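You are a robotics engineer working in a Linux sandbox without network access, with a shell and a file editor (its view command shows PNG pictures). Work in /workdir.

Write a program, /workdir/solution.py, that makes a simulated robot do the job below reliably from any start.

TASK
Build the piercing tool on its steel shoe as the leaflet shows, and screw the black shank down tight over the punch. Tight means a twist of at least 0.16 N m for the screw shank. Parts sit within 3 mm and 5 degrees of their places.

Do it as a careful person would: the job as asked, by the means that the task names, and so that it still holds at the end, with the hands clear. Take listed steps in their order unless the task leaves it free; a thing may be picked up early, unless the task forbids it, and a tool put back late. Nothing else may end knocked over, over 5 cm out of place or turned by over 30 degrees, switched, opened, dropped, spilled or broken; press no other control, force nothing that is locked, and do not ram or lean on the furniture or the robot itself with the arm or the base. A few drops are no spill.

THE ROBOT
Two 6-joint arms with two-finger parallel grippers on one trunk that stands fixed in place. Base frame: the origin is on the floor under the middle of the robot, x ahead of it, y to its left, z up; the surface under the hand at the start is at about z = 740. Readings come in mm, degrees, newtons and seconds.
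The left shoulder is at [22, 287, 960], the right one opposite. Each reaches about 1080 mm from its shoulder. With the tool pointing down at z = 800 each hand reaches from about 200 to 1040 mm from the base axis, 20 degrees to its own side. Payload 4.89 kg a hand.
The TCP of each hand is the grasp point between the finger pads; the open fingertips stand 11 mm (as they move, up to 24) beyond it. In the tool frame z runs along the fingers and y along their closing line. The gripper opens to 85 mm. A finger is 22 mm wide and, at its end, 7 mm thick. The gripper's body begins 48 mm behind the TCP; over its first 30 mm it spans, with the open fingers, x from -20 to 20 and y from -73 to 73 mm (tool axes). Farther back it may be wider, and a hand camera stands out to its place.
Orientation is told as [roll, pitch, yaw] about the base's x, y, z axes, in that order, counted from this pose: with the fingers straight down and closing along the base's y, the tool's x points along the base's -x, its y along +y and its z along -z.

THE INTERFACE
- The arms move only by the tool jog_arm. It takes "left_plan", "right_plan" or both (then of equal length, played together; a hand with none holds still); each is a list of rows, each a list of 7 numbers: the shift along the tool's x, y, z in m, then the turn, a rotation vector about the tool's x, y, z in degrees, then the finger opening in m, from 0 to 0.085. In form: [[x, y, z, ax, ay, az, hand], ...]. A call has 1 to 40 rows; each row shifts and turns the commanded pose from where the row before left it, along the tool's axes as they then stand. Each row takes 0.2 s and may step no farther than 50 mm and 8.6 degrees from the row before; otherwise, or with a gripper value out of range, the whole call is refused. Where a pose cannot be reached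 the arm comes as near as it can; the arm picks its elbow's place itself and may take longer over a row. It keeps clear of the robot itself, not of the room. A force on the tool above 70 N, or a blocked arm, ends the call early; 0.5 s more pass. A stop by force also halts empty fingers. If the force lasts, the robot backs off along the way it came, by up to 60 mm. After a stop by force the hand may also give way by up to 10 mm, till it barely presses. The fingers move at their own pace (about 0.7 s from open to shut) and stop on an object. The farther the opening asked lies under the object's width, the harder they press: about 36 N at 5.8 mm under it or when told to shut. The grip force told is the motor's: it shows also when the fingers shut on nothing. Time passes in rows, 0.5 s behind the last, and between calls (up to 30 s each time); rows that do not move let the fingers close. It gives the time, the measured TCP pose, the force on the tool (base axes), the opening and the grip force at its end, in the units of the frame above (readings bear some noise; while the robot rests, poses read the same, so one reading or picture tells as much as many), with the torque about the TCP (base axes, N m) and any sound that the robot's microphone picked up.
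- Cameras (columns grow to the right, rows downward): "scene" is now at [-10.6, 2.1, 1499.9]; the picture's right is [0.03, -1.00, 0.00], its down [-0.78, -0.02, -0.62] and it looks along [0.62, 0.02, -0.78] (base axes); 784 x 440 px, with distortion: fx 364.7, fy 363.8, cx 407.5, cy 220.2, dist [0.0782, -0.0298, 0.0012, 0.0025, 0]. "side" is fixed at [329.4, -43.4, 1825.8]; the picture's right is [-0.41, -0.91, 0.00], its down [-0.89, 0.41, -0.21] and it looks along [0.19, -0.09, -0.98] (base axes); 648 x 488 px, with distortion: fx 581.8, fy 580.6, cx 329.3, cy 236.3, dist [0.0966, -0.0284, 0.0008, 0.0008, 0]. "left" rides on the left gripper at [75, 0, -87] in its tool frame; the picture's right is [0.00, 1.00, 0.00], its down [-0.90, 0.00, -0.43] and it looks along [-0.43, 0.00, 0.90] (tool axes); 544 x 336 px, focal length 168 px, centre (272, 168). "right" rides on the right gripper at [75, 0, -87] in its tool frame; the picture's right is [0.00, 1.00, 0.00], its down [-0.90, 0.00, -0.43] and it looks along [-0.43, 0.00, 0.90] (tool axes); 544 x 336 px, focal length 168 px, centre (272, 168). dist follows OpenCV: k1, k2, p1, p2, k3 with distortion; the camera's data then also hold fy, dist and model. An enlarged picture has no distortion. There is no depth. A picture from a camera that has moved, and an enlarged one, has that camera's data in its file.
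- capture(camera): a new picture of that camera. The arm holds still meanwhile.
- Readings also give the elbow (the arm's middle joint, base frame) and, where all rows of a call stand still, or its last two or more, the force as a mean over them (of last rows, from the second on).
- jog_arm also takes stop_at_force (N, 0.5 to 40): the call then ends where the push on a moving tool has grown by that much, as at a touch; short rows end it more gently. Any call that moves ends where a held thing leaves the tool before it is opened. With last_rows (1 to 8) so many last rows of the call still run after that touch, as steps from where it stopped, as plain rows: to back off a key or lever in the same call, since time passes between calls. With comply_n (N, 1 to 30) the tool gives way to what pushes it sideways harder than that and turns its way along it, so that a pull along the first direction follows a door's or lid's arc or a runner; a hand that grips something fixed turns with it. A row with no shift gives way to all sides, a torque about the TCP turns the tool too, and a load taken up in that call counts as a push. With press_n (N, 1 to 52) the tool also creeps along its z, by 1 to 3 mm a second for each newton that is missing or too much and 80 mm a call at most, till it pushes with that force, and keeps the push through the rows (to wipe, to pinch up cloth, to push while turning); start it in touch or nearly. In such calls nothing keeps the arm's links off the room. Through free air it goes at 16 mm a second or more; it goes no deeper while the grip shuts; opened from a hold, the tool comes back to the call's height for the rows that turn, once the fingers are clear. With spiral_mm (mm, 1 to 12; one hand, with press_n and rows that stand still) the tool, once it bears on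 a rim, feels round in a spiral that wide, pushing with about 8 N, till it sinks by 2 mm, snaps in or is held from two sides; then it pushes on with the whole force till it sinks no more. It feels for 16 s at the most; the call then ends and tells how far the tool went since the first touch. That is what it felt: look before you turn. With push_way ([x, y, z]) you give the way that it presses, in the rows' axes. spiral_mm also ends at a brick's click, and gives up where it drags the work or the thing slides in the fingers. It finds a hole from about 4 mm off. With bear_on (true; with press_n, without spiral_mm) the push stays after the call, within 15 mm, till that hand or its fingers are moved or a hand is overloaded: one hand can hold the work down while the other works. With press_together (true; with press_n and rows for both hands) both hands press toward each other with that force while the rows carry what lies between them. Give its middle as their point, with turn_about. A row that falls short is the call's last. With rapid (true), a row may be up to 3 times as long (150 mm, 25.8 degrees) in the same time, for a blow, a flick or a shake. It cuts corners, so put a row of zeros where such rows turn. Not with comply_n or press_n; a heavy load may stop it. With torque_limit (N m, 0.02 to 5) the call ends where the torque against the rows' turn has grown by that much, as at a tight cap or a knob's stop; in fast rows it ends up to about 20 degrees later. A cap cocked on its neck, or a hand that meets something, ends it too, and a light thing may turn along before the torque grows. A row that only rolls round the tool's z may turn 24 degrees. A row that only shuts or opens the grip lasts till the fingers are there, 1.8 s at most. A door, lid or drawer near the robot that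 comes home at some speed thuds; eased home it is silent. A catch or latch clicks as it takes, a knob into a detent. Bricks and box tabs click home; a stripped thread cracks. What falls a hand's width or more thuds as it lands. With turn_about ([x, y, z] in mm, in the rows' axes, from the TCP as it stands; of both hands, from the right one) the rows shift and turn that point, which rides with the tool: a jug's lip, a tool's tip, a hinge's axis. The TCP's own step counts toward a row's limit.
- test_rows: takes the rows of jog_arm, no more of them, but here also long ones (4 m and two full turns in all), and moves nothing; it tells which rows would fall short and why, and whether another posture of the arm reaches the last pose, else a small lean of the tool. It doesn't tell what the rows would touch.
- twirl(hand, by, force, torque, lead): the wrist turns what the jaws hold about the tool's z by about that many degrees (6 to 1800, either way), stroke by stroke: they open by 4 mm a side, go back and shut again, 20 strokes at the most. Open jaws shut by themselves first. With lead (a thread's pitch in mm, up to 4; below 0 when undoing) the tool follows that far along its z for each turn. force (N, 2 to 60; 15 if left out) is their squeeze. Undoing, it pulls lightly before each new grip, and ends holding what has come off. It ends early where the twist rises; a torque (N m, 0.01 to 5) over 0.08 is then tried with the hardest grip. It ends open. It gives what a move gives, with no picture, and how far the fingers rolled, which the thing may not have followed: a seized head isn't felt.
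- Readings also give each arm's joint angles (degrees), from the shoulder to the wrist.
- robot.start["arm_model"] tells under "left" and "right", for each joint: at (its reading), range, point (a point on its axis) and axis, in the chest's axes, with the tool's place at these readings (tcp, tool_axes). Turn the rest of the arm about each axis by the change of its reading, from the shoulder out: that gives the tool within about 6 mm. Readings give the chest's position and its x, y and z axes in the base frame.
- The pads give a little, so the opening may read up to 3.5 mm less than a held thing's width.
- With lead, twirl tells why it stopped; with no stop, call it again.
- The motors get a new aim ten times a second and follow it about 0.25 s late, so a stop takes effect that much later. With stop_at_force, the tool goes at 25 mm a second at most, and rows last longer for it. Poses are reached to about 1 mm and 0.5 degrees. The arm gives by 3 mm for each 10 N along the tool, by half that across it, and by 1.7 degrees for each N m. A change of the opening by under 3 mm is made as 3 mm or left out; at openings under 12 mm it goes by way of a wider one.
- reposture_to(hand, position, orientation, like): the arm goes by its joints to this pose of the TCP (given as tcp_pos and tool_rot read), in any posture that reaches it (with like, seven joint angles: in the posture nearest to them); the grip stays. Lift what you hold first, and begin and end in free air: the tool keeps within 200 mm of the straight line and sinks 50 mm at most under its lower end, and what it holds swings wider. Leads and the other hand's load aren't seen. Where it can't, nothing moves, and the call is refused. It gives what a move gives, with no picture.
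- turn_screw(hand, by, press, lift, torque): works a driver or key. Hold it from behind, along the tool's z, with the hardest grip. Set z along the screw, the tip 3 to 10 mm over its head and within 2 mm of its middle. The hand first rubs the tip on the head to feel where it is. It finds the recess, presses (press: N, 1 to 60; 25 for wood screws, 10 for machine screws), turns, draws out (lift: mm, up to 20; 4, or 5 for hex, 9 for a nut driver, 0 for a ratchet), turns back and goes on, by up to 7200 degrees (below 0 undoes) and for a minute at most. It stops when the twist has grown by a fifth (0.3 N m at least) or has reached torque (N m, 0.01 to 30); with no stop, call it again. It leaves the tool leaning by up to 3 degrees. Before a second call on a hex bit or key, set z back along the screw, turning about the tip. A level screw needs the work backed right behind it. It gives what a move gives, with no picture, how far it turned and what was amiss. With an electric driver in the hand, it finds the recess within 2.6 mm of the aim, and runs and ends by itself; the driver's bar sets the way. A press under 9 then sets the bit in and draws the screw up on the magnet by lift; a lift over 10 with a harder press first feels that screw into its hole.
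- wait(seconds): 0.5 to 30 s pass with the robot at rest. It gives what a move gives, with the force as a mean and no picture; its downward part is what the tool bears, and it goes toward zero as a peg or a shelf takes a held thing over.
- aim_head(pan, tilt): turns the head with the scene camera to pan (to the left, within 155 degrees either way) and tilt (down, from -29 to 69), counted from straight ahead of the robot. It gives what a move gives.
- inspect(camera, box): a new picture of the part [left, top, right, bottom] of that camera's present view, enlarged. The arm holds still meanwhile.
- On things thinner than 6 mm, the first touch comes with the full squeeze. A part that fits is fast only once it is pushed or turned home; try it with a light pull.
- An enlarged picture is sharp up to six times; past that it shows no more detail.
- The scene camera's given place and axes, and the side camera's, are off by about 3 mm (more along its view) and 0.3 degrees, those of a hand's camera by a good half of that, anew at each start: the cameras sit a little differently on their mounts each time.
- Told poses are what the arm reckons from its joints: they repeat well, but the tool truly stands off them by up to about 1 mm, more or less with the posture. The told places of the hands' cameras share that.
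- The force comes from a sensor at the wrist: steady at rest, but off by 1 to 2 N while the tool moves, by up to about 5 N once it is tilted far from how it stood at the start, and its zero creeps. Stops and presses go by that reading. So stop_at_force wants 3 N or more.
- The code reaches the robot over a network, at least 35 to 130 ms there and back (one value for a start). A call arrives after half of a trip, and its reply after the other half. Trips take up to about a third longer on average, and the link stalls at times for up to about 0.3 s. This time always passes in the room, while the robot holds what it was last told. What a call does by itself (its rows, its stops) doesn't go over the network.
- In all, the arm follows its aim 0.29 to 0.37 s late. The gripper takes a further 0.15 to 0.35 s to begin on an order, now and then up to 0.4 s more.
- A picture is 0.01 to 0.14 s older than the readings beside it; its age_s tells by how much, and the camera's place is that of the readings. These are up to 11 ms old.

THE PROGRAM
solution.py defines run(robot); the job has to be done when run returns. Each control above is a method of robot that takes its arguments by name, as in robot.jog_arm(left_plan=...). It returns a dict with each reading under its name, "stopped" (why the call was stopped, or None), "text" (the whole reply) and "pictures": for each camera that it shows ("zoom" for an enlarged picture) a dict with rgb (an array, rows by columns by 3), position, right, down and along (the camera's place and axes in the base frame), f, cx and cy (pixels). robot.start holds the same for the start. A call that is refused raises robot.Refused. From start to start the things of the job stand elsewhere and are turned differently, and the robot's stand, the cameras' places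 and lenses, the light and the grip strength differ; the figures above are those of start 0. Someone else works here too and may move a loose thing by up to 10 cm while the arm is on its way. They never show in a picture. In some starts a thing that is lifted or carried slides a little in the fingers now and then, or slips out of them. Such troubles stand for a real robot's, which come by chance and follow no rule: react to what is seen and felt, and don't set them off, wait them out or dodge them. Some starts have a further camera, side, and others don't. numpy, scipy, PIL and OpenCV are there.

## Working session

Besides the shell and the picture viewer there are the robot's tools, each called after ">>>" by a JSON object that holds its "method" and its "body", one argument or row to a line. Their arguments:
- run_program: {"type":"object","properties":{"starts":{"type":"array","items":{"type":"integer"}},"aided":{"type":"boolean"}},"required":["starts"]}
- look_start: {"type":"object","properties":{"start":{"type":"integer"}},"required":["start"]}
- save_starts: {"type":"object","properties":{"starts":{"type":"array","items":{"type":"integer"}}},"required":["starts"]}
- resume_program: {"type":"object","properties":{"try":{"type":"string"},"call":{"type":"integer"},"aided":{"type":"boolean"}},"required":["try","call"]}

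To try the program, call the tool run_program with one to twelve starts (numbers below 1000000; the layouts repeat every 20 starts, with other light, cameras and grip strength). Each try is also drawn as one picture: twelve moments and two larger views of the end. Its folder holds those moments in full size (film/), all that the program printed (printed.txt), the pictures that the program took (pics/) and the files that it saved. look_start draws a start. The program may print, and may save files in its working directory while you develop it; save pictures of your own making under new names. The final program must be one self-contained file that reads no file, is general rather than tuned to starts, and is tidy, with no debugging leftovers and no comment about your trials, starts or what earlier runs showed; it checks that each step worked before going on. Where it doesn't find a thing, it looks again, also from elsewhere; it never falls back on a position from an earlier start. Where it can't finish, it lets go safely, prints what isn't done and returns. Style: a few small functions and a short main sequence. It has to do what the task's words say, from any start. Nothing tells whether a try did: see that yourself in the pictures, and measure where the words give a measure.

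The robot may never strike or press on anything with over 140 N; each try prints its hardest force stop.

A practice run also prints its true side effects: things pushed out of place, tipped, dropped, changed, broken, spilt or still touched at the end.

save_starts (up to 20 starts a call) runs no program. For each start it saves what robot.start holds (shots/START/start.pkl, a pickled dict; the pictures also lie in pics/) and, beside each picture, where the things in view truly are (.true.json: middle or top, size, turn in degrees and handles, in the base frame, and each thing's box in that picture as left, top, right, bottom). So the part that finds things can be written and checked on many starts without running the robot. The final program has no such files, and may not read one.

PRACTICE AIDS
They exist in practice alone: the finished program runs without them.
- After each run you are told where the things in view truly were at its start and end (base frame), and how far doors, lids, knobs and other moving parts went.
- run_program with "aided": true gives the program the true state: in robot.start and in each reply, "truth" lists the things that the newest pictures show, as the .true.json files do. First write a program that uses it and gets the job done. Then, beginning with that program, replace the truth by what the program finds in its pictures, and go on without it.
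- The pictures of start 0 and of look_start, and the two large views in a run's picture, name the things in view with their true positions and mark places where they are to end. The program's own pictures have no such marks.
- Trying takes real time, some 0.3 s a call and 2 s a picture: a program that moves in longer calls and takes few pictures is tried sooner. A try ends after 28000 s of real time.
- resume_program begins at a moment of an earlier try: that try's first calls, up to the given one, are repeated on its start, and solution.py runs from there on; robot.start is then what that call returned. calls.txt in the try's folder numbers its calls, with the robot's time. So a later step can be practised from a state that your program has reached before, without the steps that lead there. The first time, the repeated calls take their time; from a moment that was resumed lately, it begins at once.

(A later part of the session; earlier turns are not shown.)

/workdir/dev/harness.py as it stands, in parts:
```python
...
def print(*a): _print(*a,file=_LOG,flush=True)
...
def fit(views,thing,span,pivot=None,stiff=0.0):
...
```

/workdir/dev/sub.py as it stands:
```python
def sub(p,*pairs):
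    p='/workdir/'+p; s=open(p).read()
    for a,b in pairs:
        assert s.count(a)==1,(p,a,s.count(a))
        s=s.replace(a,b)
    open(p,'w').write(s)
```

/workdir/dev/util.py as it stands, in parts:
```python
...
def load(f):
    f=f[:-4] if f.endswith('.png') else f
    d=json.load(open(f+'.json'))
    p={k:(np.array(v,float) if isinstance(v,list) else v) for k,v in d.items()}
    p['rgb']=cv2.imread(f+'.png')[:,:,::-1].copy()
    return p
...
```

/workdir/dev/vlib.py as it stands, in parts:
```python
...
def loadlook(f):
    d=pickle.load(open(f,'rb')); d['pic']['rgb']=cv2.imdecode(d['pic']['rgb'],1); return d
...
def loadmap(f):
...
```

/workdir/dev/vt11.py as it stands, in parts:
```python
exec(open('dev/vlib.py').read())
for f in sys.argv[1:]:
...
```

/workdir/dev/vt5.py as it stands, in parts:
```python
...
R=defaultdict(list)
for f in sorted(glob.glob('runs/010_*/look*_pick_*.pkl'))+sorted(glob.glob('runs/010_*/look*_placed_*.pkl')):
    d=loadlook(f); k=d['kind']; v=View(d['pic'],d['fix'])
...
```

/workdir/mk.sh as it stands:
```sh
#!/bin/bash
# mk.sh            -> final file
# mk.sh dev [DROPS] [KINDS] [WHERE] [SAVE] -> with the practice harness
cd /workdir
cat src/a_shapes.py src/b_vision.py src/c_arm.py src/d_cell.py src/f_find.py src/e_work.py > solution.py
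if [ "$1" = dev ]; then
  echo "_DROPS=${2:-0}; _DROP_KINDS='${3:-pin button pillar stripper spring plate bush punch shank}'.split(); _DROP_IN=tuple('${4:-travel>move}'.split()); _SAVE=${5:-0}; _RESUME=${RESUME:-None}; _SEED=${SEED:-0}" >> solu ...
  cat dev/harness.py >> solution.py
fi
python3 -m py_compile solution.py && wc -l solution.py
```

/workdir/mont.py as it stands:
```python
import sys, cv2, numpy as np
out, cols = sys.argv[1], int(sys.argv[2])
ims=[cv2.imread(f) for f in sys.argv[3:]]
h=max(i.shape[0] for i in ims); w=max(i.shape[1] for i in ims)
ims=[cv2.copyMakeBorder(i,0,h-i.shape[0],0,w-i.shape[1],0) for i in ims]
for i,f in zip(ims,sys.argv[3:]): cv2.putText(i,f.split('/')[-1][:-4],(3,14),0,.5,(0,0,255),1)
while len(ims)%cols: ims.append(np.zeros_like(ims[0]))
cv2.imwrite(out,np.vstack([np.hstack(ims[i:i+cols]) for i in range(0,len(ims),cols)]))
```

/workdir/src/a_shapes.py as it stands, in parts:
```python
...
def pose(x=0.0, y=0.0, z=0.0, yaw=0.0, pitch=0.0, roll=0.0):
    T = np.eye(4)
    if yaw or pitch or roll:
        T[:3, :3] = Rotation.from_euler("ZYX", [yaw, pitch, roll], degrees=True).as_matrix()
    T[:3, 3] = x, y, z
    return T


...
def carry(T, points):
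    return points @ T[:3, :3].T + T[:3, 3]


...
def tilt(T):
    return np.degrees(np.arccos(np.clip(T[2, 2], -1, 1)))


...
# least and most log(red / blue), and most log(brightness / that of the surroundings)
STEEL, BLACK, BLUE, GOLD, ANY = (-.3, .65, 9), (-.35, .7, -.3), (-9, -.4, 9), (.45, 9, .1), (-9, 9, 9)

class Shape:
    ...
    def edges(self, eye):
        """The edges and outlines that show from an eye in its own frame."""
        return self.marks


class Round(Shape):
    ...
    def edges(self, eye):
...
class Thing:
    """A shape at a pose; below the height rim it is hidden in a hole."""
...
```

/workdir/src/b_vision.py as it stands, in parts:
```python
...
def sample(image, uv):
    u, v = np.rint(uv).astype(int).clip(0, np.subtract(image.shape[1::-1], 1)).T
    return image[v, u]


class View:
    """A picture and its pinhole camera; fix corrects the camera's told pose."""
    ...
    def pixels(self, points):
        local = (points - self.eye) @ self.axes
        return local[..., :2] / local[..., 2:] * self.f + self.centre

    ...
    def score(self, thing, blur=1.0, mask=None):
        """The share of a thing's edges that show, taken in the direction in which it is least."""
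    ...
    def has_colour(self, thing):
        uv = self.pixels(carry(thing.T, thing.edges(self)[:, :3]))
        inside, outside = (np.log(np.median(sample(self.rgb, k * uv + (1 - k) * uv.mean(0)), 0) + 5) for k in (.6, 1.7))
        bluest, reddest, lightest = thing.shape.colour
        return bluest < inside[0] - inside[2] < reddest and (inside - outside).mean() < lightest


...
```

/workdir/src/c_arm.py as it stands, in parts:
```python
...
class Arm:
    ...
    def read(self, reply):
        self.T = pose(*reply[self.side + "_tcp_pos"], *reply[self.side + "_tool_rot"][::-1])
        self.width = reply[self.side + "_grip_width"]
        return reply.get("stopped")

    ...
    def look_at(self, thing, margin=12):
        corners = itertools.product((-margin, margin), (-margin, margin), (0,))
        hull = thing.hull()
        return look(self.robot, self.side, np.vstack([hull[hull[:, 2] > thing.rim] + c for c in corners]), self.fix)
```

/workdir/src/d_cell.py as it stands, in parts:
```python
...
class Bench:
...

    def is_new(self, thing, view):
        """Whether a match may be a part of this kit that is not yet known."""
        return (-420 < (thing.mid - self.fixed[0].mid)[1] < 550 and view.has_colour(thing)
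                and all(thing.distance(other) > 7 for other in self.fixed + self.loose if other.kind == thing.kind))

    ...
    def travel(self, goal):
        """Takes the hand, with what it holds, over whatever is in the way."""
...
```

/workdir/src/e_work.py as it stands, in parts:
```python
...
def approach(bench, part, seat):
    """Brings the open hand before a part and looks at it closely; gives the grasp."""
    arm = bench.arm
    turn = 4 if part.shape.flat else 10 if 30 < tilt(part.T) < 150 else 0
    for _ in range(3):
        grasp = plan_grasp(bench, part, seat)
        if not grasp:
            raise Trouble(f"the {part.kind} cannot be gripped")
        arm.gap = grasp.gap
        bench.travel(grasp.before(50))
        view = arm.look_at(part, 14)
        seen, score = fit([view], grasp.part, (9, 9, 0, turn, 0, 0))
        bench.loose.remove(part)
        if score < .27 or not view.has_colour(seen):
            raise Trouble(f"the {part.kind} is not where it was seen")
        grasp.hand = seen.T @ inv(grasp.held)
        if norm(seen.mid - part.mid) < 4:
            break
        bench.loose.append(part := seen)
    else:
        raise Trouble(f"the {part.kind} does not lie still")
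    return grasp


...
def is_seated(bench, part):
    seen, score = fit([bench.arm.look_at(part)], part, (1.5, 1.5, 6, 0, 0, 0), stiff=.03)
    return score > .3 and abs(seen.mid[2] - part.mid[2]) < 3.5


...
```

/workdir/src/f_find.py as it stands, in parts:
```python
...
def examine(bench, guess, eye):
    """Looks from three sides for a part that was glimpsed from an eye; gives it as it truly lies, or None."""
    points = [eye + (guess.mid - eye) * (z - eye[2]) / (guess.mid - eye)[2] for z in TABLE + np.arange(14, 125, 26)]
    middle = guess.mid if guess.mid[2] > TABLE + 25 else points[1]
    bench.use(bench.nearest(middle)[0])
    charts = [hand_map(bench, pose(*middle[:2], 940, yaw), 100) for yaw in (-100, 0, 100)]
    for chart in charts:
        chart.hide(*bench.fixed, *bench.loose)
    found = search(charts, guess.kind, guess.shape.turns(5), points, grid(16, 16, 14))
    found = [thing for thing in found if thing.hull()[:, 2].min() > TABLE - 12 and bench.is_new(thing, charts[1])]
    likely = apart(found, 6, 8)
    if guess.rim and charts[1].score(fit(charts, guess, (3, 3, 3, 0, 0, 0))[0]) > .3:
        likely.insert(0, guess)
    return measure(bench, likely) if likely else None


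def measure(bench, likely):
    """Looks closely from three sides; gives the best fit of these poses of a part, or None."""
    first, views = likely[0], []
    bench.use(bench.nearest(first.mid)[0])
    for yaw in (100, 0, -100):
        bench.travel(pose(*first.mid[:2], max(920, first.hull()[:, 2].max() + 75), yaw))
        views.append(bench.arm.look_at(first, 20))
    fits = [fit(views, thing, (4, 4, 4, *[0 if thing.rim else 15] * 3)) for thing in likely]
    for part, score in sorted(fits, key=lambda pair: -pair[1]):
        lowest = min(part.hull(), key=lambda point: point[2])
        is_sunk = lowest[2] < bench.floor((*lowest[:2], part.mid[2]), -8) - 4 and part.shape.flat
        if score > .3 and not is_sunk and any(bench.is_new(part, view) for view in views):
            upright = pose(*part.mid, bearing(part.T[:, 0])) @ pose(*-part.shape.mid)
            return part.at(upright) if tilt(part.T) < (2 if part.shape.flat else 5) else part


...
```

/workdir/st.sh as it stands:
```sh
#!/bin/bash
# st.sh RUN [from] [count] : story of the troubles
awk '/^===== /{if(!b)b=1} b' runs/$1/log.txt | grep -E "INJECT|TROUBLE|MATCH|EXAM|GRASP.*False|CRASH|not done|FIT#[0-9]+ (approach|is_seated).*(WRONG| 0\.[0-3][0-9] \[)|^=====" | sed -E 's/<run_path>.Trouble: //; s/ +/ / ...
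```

```bash
cd /workdir; for s in 27 43 29; do echo "## $s"; ./st.sh 017_start$s 1 32; done; python3 - <<'E'
import json,glob
o=[]
for i in range(20):
    t={}
    for f in glob.glob(f'/workdir/shots/{i}/pics/*.true.json'):
        d=json.load(open(f)); d=d if isinstance(d,list) else d.get('things',d)
        for x in d:
            if x['name']=='die shoe' or (x['name']=='leaflet' and abs(x['centre'][1])<300): t[x['name']]=x
    if len(t)==2: a,b=t['die shoe']['centre'],t['leaflet']['centre']; o.append((i,a[0],b[0],b[1]-a[1],t['leaflet']['yaw']))
print(o)
E
```

```text
## 27
===== plate #196
INJECT drop plate row 5/22
TROUBLE the arm was stopped on its way
===== plate #214
 MATCH plate 0.78 [ 664 -314 747] 0 | 0.76 [ 654 -310 758] 0 | 0.56 [ 662 -315 758] 90 err=[0.2 0.3 0. ] tilt=0 (54 s)
 EXAM#242 plate YES 0.90 [ 665 -314 747] tilt 0 err=[-0.7 -0.3 -0.5] tilt=0 0.81@180 0.90@0 0.55@174 0.51@151 0.49@151 0.49@151 0.59@5 0.40@29
===== punch #305
INJECT drop punch row 7/17
TROUBLE the arm was stopped on its way
===== punch #322
 MATCH punch 0.63 [716 0 758] 11 | 0.43 [707 12 758] 74 err=[-24. 6.5 19. ] tilt=0 WRONG (24 s)
 EXAM#350 punch YES 0.55 [691 7 778] tilt 0 err=[ 1. 0.3 -1. ] tilt=0 0.45@16 0.55@4 0.45@12 0.45@8 0.40@21 0.35@25 0.40@20 0.47@7
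===== shank #372
 GRASP shank tilt 102 hand [ 773 -143 769 81 -40 0] rest 0 width 36 direct False gap 50
INJECT drop shank row 22/35
TROUBLE the arm was stopped on its way
===== shank #390
 MATCH shank 0.64 [ 608 -245 758] 103 | 0.55 [ 593 -242 758] 154 | 0.26 [ 600 -254 757] 102 err=[ 0.1 0.8 -1. ] tilt=102 (17 s)
 EXAM#418 shank YES 0.51 [ 609 -244 757] tilt 102 err=[-1.4 0.1 0. ] tilt=102 0.34@104 0.09@86 0.10@97 0.11@114 0.51@102 0.24@92 0.10@124 0.11@116
 GRASP shank tilt 102 hand [ 607 -243 769 -25 -40 0] rest 0 width 36 direct False gap 50
## 43
===== pin #41
 MATCH shank 0.21 [548 196 758] 141 | 0.15 [494 128 757] 102 | 0.12 [562 203 757] 102 err=[-53.7 -63.8 -1. ] tilt=102 WRONG (17 s)
 MATCH shank 0.39 [476 122 758] 154 | 0.38 [475 134 758] 51 | 0.37 [482 135 758] 154 err=[17.7 10.2 -1. ] tilt=102 WRONG (41 s)
 EXAM#76 shank YES 0.53 [496 132 758] tilt 102 err=[-1.5 0.2 -0.7] tilt=102 0.23@96 0.23@110 0.53@102 0.48@99 0.05@18 0.49@99 0.13@96 0.10@115
===== spring #183
TROUBLE the spring is not where it was seen
===== spring #191
 MATCH spring 0.87 [436 143 758] 0 | 0.63 [448 149 758] 36 err=[-0.4 0.2 -2. ] tilt=0 (7 s)
 MATCH spring 0.87 [436 143 758] 0 | 0.51 [448 149 758] 36 | 0.04 [294 400 756] 0 err=[-0.4 0.2 -2. ] tilt=0 (12 s)
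 MATCH spring NONE (3 s)
 MATCH spring NONE (3 s)
 MATCH spring NONE (3 s)
 MATCH spring 0.86 [436 144 756] 0 err=[-0.1 -0.6 0. ] tilt=0 (3 s)
 MATCH spring NONE (2 s)
 MATCH spring NONE (3 s)
TROUBLE the spring is not where it was seen
===== spring #250
 MATCH spring 0.89 [403 275 756] 0 | 0.87 [438 143 756] 0 | 0.67 [416 286 758] 54 err=[-2.1 1. 0. ] tilt=0 (6 s)
 MATCH spring 0.89 [403 275 756] 0 | 0.87 [438 143 756] 0 | 0.67 [416 286 758] 54 err=[-2.1 1. 0. ] tilt=0 (6 s)
 MATCH spring 0.89 [403 275 756] 0 | 0.87 [436 143 758] 0 | 0.08 [289 397 756] 0 err=[-2.2 1. 0. ] tilt=0 (7 s)
 MATCH spring 0.89 [403 275 756] 0 | 0.87 [436 143 758] 0 | 0.08 [289 397 756] 0 err=[-2.2 1. 0. ] tilt=0 (7 s)
 MATCH spring NONE (2 s)
 MATCH spring NONE (2 s)
 MATCH spring NONE (4 s)
 MATCH spring NONE (3 s)
 MATCH spring NONE (2 s)
 MATCH spring NONE (2 s)
 MATCH spring 0.86 [436 143 756] 0 err=[-0. -0.4 0. ] tilt=0 (3 s)
 MATCH spring 0.86 [436 143 756] 0 err=[-0. -0.4 0. ] tilt=0 (3 s)
 MATCH spring NONE (2 s)
 MATCH spring NONE (2 s)
 MATCH spring NONE (2 s)
## 29
===== button #64
TROUBLE the button has slipped out of the fingers
===== button #77
 MATCH button 0.82 [681 -2 758] 0 | 0.65 [703 -2 758] 90 | 0.36 [666 -4 752] 0 err=[ 5.4 0.3 -6. ] tilt=0 WRONG (5 s)
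 EXAM#105 button YES 0.86 [686 -2 753] tilt 0 err=[-0.1 0.4 -1.3] tilt=0 0.85@1 0.67@14 0.86@1 0.73@11 0.62@14 0.67@13 0.53@27 0.48@29
===== stripper #173
INJECT drop stripper row 12/17
TROUBLE the arm was stopped on its way
===== stripper #189
 MATCH stripper 0.65 [562 -31 758] 0 | 0.54 [571 -32 746] 0 | 0.40 [537 -26 758] 132 err=[-10.8 0.9 13. ] tilt=0 WRONG (26 s)
 EXAM#217 stripper YES 0.76 [552 -30 771] tilt 0 err=[-0.9 0.4 0. ] tilt=0 0.75@0 0.76@0 0.74@1 0.43@8 0.40@29 0.47@8 0.33@11 0.43@151
 FIT#239 is_seated stripper 0.19 [585.4 -73.7 779.7] tilt 0 yaw -90.1 moved=[0. 1.4 0.7] err=[-0.4 -0.3 -0.7] tilt=0
TROUBLE the stripper is not in its seat
===== stripper #240
 MATCH stripper 0.58 [586 -75 785] 0 | 0.36 [625 -73 758] 135 | 0.26 [ 566 -100 758] 135 err=[-0.7 0.5 0. ] tilt=0 (42 s)
 EXAM#268 stripper YES 0.53 [586 -74 786] tilt 0 err=[-0.5 0.2 -1. ] tilt=0 0.53@0 0.08@89 0.06@90 0.17@137 0.09@89 0.53@0 0.05@26 0.14@10 0.11@133
===== spring #291
TROUBLE the arm was stopped on its way
===== spring #306
 EXAM#325 shank no 0.02 [459 -86 757] tilt 105 err=[ 6.2 -32.5 -0.4] tilt=102 0.02@105
 MATCH shank 0.73 [ 465 -119 757] 102 | 0.43 [ 456 -127 758] 141 | 0.40 [ 460 -122 758] 64 err=[0.2 0.5 0. ] tilt=102 (23 s)
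 EXAM#343 shank YES 0.59 [ 465 -119 759] tilt 102 err=[ 0.1 0.4 -2.2] tilt=102 0.58@101 0.59@102 0.48@103 0.12@5 0.20@13 0.58@100 0.12@2 0.12@167
 MATCH spring 0.83 [484 -42 758] 0 | 0.59 [498 -41 758] 36 err=[ 1.4 -0.2 -2. ] tilt=0 (4 s)
 EXAM#361 spring YES 0.81 [485 -42 758] tilt 0 err=[-0. -0.4 -1.9] tilt=0 0.60@14 0.61@14 0.81@0 0.54@15 0.66@10 0.58@16 0.32@12 0.56@15
===== plate #403
INJECT drop plate row 19/30
TROUBLE the arm was stopped on its way
===== plate #419
 MATCH plate 0.77 [ 655 -242 747] 0 | 0.77 [ 646 -239 758] 0 | 0.42 [ 659 -236 758] 162 err=[-0.4 0.3 0. ] tilt=0 (75 s)
 EXAM#447 plate YES 0.91 [ 655 -242 748] tilt 0 err=[-0.4 -0. -1.1] tilt=0 0.91@0 0.80@180 0.67@176 0.61@5 0.55@151 0.47@151 0.55@152 0.46@29
===== punch #527
INJECT drop punch row 0/16
[(1, 585.0, 896.0, -74.0, -91.0), (2, 585.0, 878.0, -14.0, -92.0), (3, 585.0, 900.0, -59.0, -90.0), (4, 585.0, 892.0, -18.0, -89.0), (9, 585.0, 878.0, -41.0, -95.0), (10, 585.0, 895.0, 0.0, -89.0), (13, 685.0, 989.0, 0.0, -90.0), (14, 635.0, 942.0, 42.0, -89.0), (15, 585.0, 891.0, 28.0, -92.0), (16, 635.0, 939.0, 0.0, -90.0), (17, 585.0, 896.0, -4.0, -89.0)]
```

```bash
cd /workdir; d=runs/017_start43; grep "FIT.*approach spring" $d/log.txt | head -3; ./st.sh 017_start29 33 20; python3 mont.py /tmp/m.png 3 $(ls $d/fit*approach_spring* | head -1) runs/017_start29/fit0239*.jpg runs/017_start27/exam0350_1.jpg
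```

```text
  FIT#190 approach spring 0.87 [436.4 143.2 740. ] tilt 0 yaw -2.7 moved=[-1.3  0.   0. ] err=[-0.4 -0.2  0. ] tilt=0
  FIT#249 approach spring 0.81 [401.6 275.8 740. ] tilt 0 yaw -3.1 moved=[-1.5  0.9  0. ] err=[-0.6  0.2  0. ] tilt=0
TROUBLE the arm was stopped on its way
===== punch #545
 MATCH punch 0.38 [ 435 -128 758] 42 | 0.34 [748 145 758] 85 | 0.25 [742 170 758] 138 err=[326.8 276.5 -12. ] tilt=87 WRONG (21 s)
 EXAM#573 punch no 0.10 [ 442 -125 767] tilt 142 err=[319.7 272.9 -21.2] tilt=87 0.10@142 0.06@99 0.02@166 0.02@90 -0.07@164 0.03@75 0.04@169 0.01@141
 EXAM#593 punch YES 0.56 [762 148 748] tilt 88 err=[-0.2 0.1 -1.5] tilt=87 0.56@88 0.12@82 0.07@141 0.06@135 0.06@141 -0.02@76 0.08@75 0.10@141
 GRASP punch tilt 88 hand [748 170 766 -57 -1 0] rest 87 width 14 direct False gap 21
===== punch #610
 GRASP punch tilt 87 hand [525 114 768 89 -25 0] rest 0 width 14 direct False gap 28
===== shank #651
 GRASP shank tilt 102 hand [ 457 -122 774 22 0 0] rest 102 width 36 direct False gap 50
===== shank #670
 GRASP shank tilt 102 hand [ 408 -122 769 92 -40 0] rest 0 width 36 direct False gap 50
```

View /tmp/m.png

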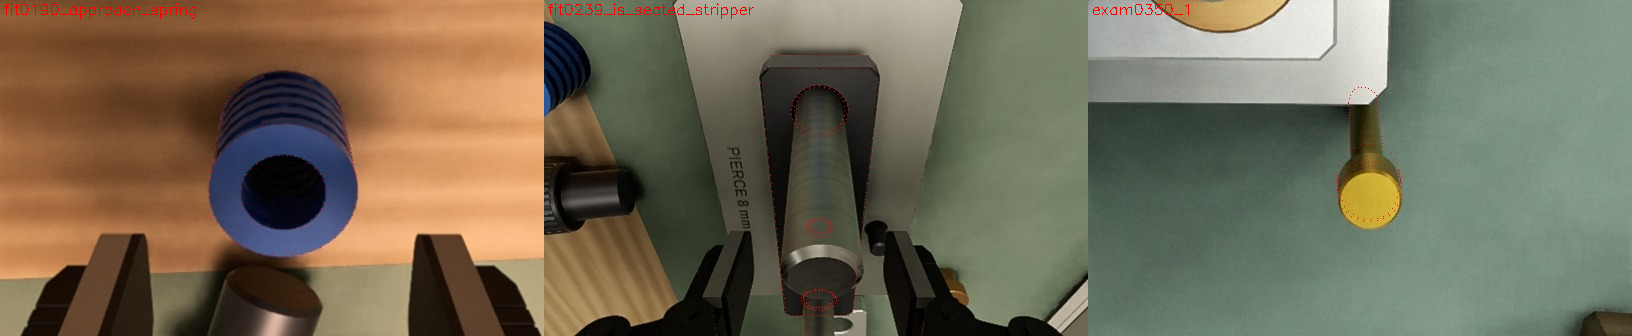

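```bash
cd /workdir; cat > /tmp/t.py <<'E'
exec(open('dev/vlib.py').read())
from collections import defaultdict
R=defaultdict(list)
def col(v,t):
    uv=v.pixels(carry(t.T,t.edges(v)[:,:3])); c=uv.mean(0)
    i=np.log(np.mean([sample(v.rgb,k*uv+(1-k)*c) for k in (.4,.6,.8)],(0,1))+5); o=np.log(np.median(sample(v.rgb,1.7*uv-.7*c),0)+5)
    return i[0]-i[2],(i-o).mean()
for f in sorted(glob.glob('runs/010_*/look*_pick_*.pkl')):
    d=loadlook(f); k=d['kind']; v=View(d['pic'],d['fix']); t=Thing(k,d['T'],770*(k in('pin','pillar','punch')))
    s,sc=fit([v],t,(9,9,0,10 if tilt(t.T)>30 else 0,0,0))
    if sc>.35: R['hand',k].append(col(v,s))
for f in sorted(glob.glob('runs/01[4-7]_*/map*.pkl'))[::2]:
    m,d=loadmap(f)
    for k in d['loose']:
        t=Thing(*k)
        if t.kind!='block' and m.score(t,1.6)>.45: R['head' if len(d['views'])>1 else 'hand',t.kind].append(col(m,t))
for k in sorted(R,key=lambda k:k[::-1]): a=np.array(R[k]); print(k,len(a),'tint',a[:,0].min().round(2),a[:,0].max().round(2),'shade',a[:,1].min().round(2),a[:,1].max().round(2))
E
python3 /tmp/t.py
```

```text
('hand', 'bush') 103 tint 0.34 1.44 shade -0.83 0.03
('head', 'bush') 113 tint 0.66 1.24 shade -0.84 -0.42
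('hand', 'button') 7 tint -0.08 0.11 shade -0.79 -0.37
('head', 'button') 4 tint -0.02 0.16 shade -0.86 -0.64
('hand', 'pillar') 38 tint 0.08 0.49 shade -0.56 0.23
('head', 'pillar') 30 tint 0.12 0.31 shade -0.5 -0.27
('hand', 'pin') 6 tint -0.06 0.14 shade -1.02 -0.59
('head', 'pin') 1 tint 0.25 0.25 shade -1.02 -1.02
('hand', 'plate') 66 tint -0.02 0.35 shade 0.1 0.49
('head', 'plate') 48 tint -0.08 0.07 shade 0.17 0.26
('hand', 'punch') 31 tint 0.26 1.77 shade -0.52 0.71
('head', 'punch') 57 tint 1.43 1.7 shade -0.69 -0.58
('hand', 'shank') 24 tint -0.1 0.17 shade -1.29 -0.38
('head', 'shank') 34 tint -0.21 0.18 shade -1.4 -0.65
('hand', 'spring') 101 tint -1.27 -0.15 shade -1.0 -0.05
('head', 'spring') 76 tint -1.27 -0.6 shade -0.91 -0.56
('hand', 'stripper') 52 tint -0.14 0.32 shade -0.9 -0.13
('head', 'stripper') 34 tint -0.18 0.03 shade -0.84 -0.47
```

```bash
cd /workdir; cat > /tmp/e.py <<'E'
exec(open('dev/sub.py').read())
sub('src/a_shapes.py',('(-.3, .65, 9), (-.35, .7, -.3), (-9, -.4, 9), (.45, 9, .1)','(-.35, .65, 9), (-.4, .6, -.25), (-9, -.3, 9), (.4, 9, 9)'))
sub('src/b_vision.py',
('''        inside, outside = (np.log(np.median(sample(self.rgb, k * uv + (1 - k) * uv.mean(0)), 0) + 5) for k in (.6, 1.7))
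''','''        *inner, outer = (sample(self.rgb, k * uv + (1 - k) * uv.mean(0)) for k in (.4, .6, .8, 1.7))
        inside, outside = np.log(np.mean(inner, (0, 1)) + 5), np.log(np.median(outer, 0) + 5)
'''))
sub('src/d_cell.py',('def is_new(self, thing, view):','def is_new(self, thing, *views):'),('and view.has_colour(thing)\n','and any(view.has_colour(thing) for view in views)\n'))
sub('src/f_find.py',('bench.is_new(thing, charts[1])','bench.is_new(thing, *charts)'),('any(bench.is_new(part, view) for view in views)','bench.is_new(part, *views)'))
sub('src/e_work.py',
('''        view = arm.look_at(part, 14)
        seen, score = fit([view], grasp.part''','''        seen, score = fit([arm.look_at(part, 14)], grasp.part'''),
('score < .27 or not view.has_colour(seen)','score < .27'),
('''    seen, score = fit([bench.arm.look_at(part)], part, (1.5, 1.5, 6, 0, 0, 0), stiff=.03)
    return score > .3 and abs(seen.mid[2] - part.mid[2]) < 3.5
''','''    """Looks from where the hand is and, in doubt, from two more sides."""
    for yaw in (None, 0, 50):
        if yaw is not None:
            bench.travel(pose(*part.mid[:2], 925, yaw))
        seen, score = fit([bench.arm.look_at(part)], part, (1.5, 1.5, 6, 0, 0, 0), stiff=.03)
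        if score > .35:
            return abs(seen.mid[2] - part.mid[2]) < 3.5
    return False
'''))
E
python3 /tmp/e.py; grep -h square_up runs/017_*/log.txt | grep FIT | cut -c1-140; grep -h "FIT.* bring" runs/017_*/log.txt | awk '{print $3,$4}' | sort | awk '{a[$1]=a[$1]" "$2} END{for(k in a)print k,a[k]}'; grep -c feel runs/017_*/log.txt; grep "===== plate" runs/017_start27/log.txt runs/016_start26/log.txt; ./mk.sh dev 4
```

```text
  FIT#462 square_up bush 0.60 [ 637.1 -130.3  824. ] tilt 0 yaw -0.0 moved=[ 1.4 -0.7  0. ] err=[-1.1  0.3 -0.5] tilt=0
  FIT#464 square_up bush 0.72 [635.3 -19.9 824. ] tilt 0 yaw -0.0 moved=[-0.5 -0.3  0. ] err=[-1.3 -0.1 -0.5] tilt=0
  FIT#713 square_up bush 0.61 [ 587.  -130.1  824. ] tilt 0 yaw -0.1 moved=[1.7 0.  0. ] err=[-1.   0.1 -0.5] tilt=0
  FIT#715 square_up bush 0.71 [585.  -19.6 824. ] tilt 0 yaw -0.1 moved=[-0.4  0.5  0. ] err=[-0.  -0.4 -0.5] tilt=0
shank  0.56 0.57 0.60 0.63 0.63
pillar  0.54 0.56 0.59 0.62 0.63 0.66
punch  0.62 0.68 0.73 0.73
plate  0.80 0.83
bush  0.75 0.77 0.77 0.78
pin  0.54 0.55 0.56
stripper  0.63 0.72 0.76 0.78
spring  0.68 0.71 0.74 0.77
button  0.78 0.78 0.81
runs/017_start27/log.txt:1
runs/017_start29/log.txt:2
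runs/017_start43/log.txt:0
runs/017_start27/log.txt:===== plate #196
runs/017_start27/log.txt:===== plate #214
runs/016_start26/log.txt:===== plate #370
runs/016_start26/log.txt:===== plate #388
runs/016_start26/log.txt:===== plate #433
1225 solution.py
```

>>> {"method": "run_program", "body": {
  "starts": [43,30,31,32],
  "aided": true
}}

```text
start 43: the program ran to its end; ended at 4733 s after 1871 calls; force stops 13, the hardest at 145 N; side effects: none; picture: runs/018_start43/film.png
truly, at the start (base frame, mm): die button middle [616.0, 431.0, 752.0], turned -77.0 degrees; stop pin middle [683.0, 141.0, 775.0], turned -97.0 degrees; stripper plate middle [539.0, 257.0, 746.0], turned 111.0 degrees; guide pillar middle [698.0, 266.0, 802.0], turned -97.0 degrees; die spring middle [436.0, 143.0, 756.0], turned -166.0 degrees; guide bush middle [411.0, 16.0, 751.0], turned -101.0 degrees; guide pillar middle [693.0, 224.0, 802.0], turned -97.0 degrees; die spring middle [401.0, 276.0, 756.0], turned 113.0 degrees; guide bush middle [769.0, -216.0, 751.0], turned -75.0 degrees; punch plate middle [623.0, -188.0, 751.0], turned -144.0 degrees; piercing punch middle [688.0, 183.0, 783.0], turned -97.0 degrees; screw shank middle [494.0, 132.0, 757.0], turned 159.0 degrees; die shoe middle [585.0, 75.0, 753.0], turned -90.0 degrees; pillar block middle [690.0, 204.0, 755.0], turned -97.0 degrees; barrel nut middle [625.0, -385.0, 768.0], turned -90.0 degrees; leaflet middle [900.0, 16.0, 873.0], turned -90.0 degrees
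truly, at the end (base frame, mm): die button middle [585.0, 75.0, 767.0], turned -73.0 degrees; stop pin middle [616.0, 49.0, 766.0], turned 176.0 degrees; stripper plate middle [585.0, 75.0, 785.0], turned 90.0 degrees; guide pillar middle [585.0, 130.0, 802.0], turned -90.0 degrees; die spring middle [585.0, 20.0, 807.0], turned -165.0 degrees; guide bush middle [585.0, 20.0, 835.0], turned -104.0 degrees; guide pillar middle [585.0, 20.0, 801.0], turned -143.0 degrees; die spring middle [584.0, 130.0, 807.0], turned 114.0 degrees; guide bush middle [586.0, 130.0, 836.0], turned -77.0 degrees; punch plate middle [585.0, 75.0, 834.0], turned 89.0 degrees; piercing punch middle [633.0, 122.0, 773.0], turned -38.0 degrees; screw shank middle [494.0, 132.0, 757.0], turned 159.0 degrees; pin block middle [515.0, 810.0, 753.0], turned -90.0 degrees; scrap tray middle [530.0, -795.0, 754.0], turned -90.0 degrees; chipped punch middle [635.0, -819.0, 790.0], turned -90.0 degrees; flanged casing middle [415.0, 980.0, 757.0], turned -90.0 degrees
14 troubles; ['not done: punch, shank']

start 30: the program ran to its end; ended at 5045 s after 1879 calls; force stops 0; side effects: none; picture: runs/018_start30/film.png
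truly, at the start (base frame, mm): die button middle [588.0, 355.0, 752.0], turned -51.0 degrees; stop pin middle [730.0, 207.0, 775.0], turned -88.0 degrees; stripper plate middle [525.0, 158.0, 746.0], turned -179.0 degrees; guide pillar middle [727.0, 333.0, 802.0], turned -88.0 degrees; die spring middle [548.0, 296.0, 756.0], turned 46.0 degrees; guide bush middle [488.0, -20.0, 751.0], turned 47.0 degrees; guide pillar middle [728.0, 291.0, 802.0], turned -88.0 degrees; die spring middle [621.0, 228.0, 756.0], turned 171.0 degrees; guide bush middle [423.0, 63.0, 751.0], turned -125.0 degrees; punch plate middle [601.0, -287.0, 751.0], turned -118.0 degrees; piercing punch middle [729.0, 249.0, 783.0], turned -88.0 degrees; screw shank middle [706.0, 120.0, 757.0], turned -95.0 degrees; die shoe middle [585.0, 25.0, 753.0], turned -90.0 degrees; pillar block middle [728.0, 270.0, 755.0], turned -88.0 degrees; leaflet middle [895.0, 25.0, 873.0], turned -89.0 degrees
truly, at the end (base frame, mm): die button middle [585.0, 25.0, 767.0], turned -54.0 degrees; stop pin middle [616.0, -1.0, 766.0], turned -150.0 degrees; stripper plate middle [585.0, 26.0, 785.0], turned -90.0 degrees; guide pillar middle [585.0, 80.0, 801.0], turned -91.0 degrees; die spring middle [585.0, 80.0, 807.0], turned 45.0 degrees; guide bush middle [585.0, -30.0, 836.0], turned 43.0 degrees; guide pillar middle [585.0, -30.0, 801.0], turned -46.0 degrees; die spring middle [585.0, -30.0, 807.0], turned 171.0 degrees; guide bush middle [585.0, 80.0, 835.0], turned -129.0 degrees; punch plate middle [585.0, 26.0, 834.0], turned 90.0 degrees; piercing punch middle [671.0, 171.0, 746.0], turned -33.0 degrees; screw shank middle [706.0, 120.0, 757.0], turned -95.0 degrees; core pin middle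 [515.0, 739.0, 779.0], turned -90.0 degrees; flanged casing middle [415.0, 930.0, 757.0], turned -90.0 degrees; pin block middle [515.0, 760.0, 753.0], turned -90.0 degrees; scrap tray middle [530.0, -845.0, 754.0], turned -90.0 degrees
13 troubles; ['not done: punch, shank']

start 31: the program ran to its end; ended at 1320 s after 733 calls; force stops 0; side effects: none; picture: runs/018_start31/film.png
truly, at the start (base frame, mm): die button middle [385.0, 165.0, 752.0], turned 84.0 degrees; stop pin middle [768.0, 213.0, 775.0], turned -83.0 degrees; stripper plate middle [600.0, 465.0, 746.0], turned -67.0 degrees; guide pillar middle [752.0, 338.0, 802.0], turned -83.0 degrees; die spring middle [482.0, 143.0, 756.0], turned 163.0 degrees; guide bush middle [442.0, -6.0, 751.0], turned 31.0 degrees; guide pillar middle [757.0, 296.0, 802.0], turned -83.0 degrees; die spring middle [562.0, 282.0, 756.0], turned 128.0 degrees; guide bush middle [627.0, -68.0, 751.0], turned -68.0 degrees; punch plate middle [730.0, -155.0, 751.0], turned -103.0 degrees; piercing punch middle [763.0, 254.0, 783.0], turned -83.0 degrees; screw shank middle [663.0, 209.0, 757.0], turned -71.0 degrees; die shoe middle [635.0, 75.0, 753.0], turned -90.0 degrees; pillar block middle [760.0, 275.0, 755.0], turned -83.0 degrees; barrel nut middle [675.0, -385.0, 768.0], turned -90.0 degrees; stripper spring middle [585.0, -395.0, 752.0], turned -90.0 degrees
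truly, at the end (base frame, mm): die button middle [635.0, 75.0, 767.0], turned 82.0 degrees; stop pin middle [666.0, 49.0, 766.0], turned -8.0 degrees; stripper plate middle [635.0, 76.0, 785.0], turned 90.0 degrees; guide pillar middle [635.0, 130.0, 802.0], turned -91.0 degrees; die spring middle [635.0, 21.0, 807.0], turned -163.0 degrees; guide bush middle [442.0, -6.0, 751.0], turned 31.0 degrees; guide pillar middle [635.0, 20.0, 801.0], turned 150.0 degrees; die spring middle [634.0, 131.0, 807.0], turned 128.0 degrees; guide bush middle [582.0, -97.0, 751.0], turned 115.0 degrees; punch plate middle [635.0, 75.0, 834.0], turned -90.0 degrees; piercing punch middle [763.0, 254.0, 783.0], turned -83.0 degrees; screw shank middle [663.0, 209.0, 757.0], turned -71.0 degrees; core pin middle [565.0, 789.0, 779.0], turned -90.0 degrees; clamp ring middle [465.0, 855.0, 748.0], turned -70.0 degrees; pin block middle [565.0, 810.0, 753.0], turned -90.0 degrees; flanged casing middle [465.0, 980.0, 757.0], turned -90.0 degrees
12 troubles; ['not done: bush, bush, punch, shank']

start 32: the program ran to its end; ended at 4294 s after 2302 calls; force stops 0; side effects: none; picture: runs/018_start32/film.png
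truly, at the start (base frame, mm): die button middle [663.0, 248.0, 752.0], turned 172.0 degrees; stop pin middle [754.0, 259.0, 775.0], turned -121.0 degrees; stripper plate middle [791.0, 129.0, 746.0], turned 76.0 degrees; guide pillar middle [819.0, 367.0, 802.0], turned -121.0 degrees; die spring middle [573.0, 185.0, 756.0], turned 140.0 degrees; guide bush middle [624.0, -75.0, 751.0], turned 134.0 degrees; guide pillar middle [798.0, 331.0, 802.0], turned -121.0 degrees; die spring middle [495.0, 110.0, 756.0], turned 20.0 degrees; guide bush middle [778.0, -4.0, 751.0], turned 110.0 degrees; punch plate middle [701.0, -220.0, 751.0], turned 4.0 degrees; piercing punch middle [776.0, 295.0, 783.0], turned -121.0 degrees; screw shank middle [813.0, -102.0, 757.0], turned -112.0 degrees; pillar block middle [787.0, 313.0, 755.0], turned -121.0 degrees; die shoe middle [685.0, 75.0, 753.0], turned -90.0 degrees; stripper spring middle [635.0, -395.0, 752.0], turned -90.0 degrees; barrel nut middle [725.0, -385.0, 768.0], turned -90.0 degrees
truly, at the end (base frame, mm): die button middle [663.0, 248.0, 752.0], turned 172.0 degrees; stop pin middle [752.0, 151.0, 745.0], turned -90.0 degrees; stripper plate middle [791.0, 129.0, 746.0], turned 76.0 degrees; guide pillar middle [819.0, 367.0, 802.0], turned -121.0 degrees; die spring middle [573.0, 185.0, 756.0], turned 140.0 degrees; guide bush middle [624.0, -75.0, 751.0], turned 134.0 degrees; guide pillar middle [798.0, 331.0, 802.0], turned -121.0 degrees; die spring middle [495.0, 110.0, 756.0], turned 20.0 degrees; guide bush middle [778.0, -4.0, 751.0], turned 110.0 degrees; punch plate middle [701.0, -220.0, 751.0], turned 4.0 degrees; piercing punch middle [776.0, 295.0, 783.0], turned -121.0 degrees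; screw shank middle [813.0, -102.0, 757.0], turned -112.0 degrees; core pin middle [615.0, 789.0, 779.0], turned -90.0 degrees; pin block middle [615.0, 810.0, 753.0], turned -90.0 degrees; scrap tray middle [630.0, -795.0, 754.0], turned -90.0 degrees; chipped punch middle [735.0, -819.0, 790.0], turned -90.0 degrees
8 troubles; ['not done: pin, button, pillar, pillar, stripper, spring, spring, plate, bush, bush, punch, shank']
```

```bash
cd /workdir && ls && wc -l src/* dev/harness.py && cat mk.sh st.sh lg.sh && ls runs | tail -20
```

```text
__pycache__
dev
lg.sh
mk.sh
mont.py
pics
runs
shots
solution.py
src
st.sh
start0
tab.py
  217 src/a_shapes.py
  184 src/b_vision.py
   92 src/c_arm.py
  131 src/d_cell.py
  298 src/e_work.py
  181 src/f_find.py
  121 dev/harness.py
 1224 total
#!/bin/bash
# mk.sh            -> final file
# mk.sh dev [DROPS] [KINDS] [WHERE] [SAVE] -> with the practice harness
cd /workdir
cat src/a_shapes.py src/b_vision.py src/c_arm.py src/d_cell.py src/f_find.py src/e_work.py > solution.py
if [ "$1" = dev ]; then
  echo "_DROPS=${2:-0}; _DROP_KINDS='${3:-pin button pillar stripper spring plate bush punch shank}'.split(); _DROP_IN=tuple('${4:-travel>move}'.split()); _SAVE=${5:-0}; _RESUME=${RESUME:-None}; _SEED=${SEED:-0}" >> solution.py
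  cat dev/harness.py >> solution.py
fi
python3 -m py_compile solution.py && wc -l solution.py
#!/bin/bash
# st.sh RUN [from] [count] : story of the troubles
awk '/^===== /{if(!b)b=1} b' runs/$1/log.txt | grep -E "INJECT|TROUBLE|MATCH|EXAM|GRASP.*False|CRASH|not done|FIT#[0-9]+ (approach|is_seated).*(WRONG| 0\.[0-3][0-9] \[)|^=====" | sed -E 's/<run_path>.Trouble: //; s/ +/ /g' | awk '/^=====/{h=$0;next} {if(h){print h;h=""} print}' | tail -n +${2:-1} | head -${3:-40} | cut -c1-165
#!/bin/bash
# lg.sh run pattern before after
grep -E -B${3:-3} -A${4:-3} "$2" runs/$1/log.txt | sed -E 's/stopped in row ([0-9]+) \((left|right) hand\): /STOP\1 /; s/the force on the tool changed.*/force/; s/the held thing left.*/LEFT/; s/ T=\[[^]]*\]//' | cut -c1-190
010_start2
010_start6
010_start7
011_start0
012_start23
013_start23
013_start25
014_start26
014_start27
014_start28
014_start43
015_start26
016_start26
017_start27
017_start29
017_start43
018_start30
018_start31
018_start32
018_start43
```

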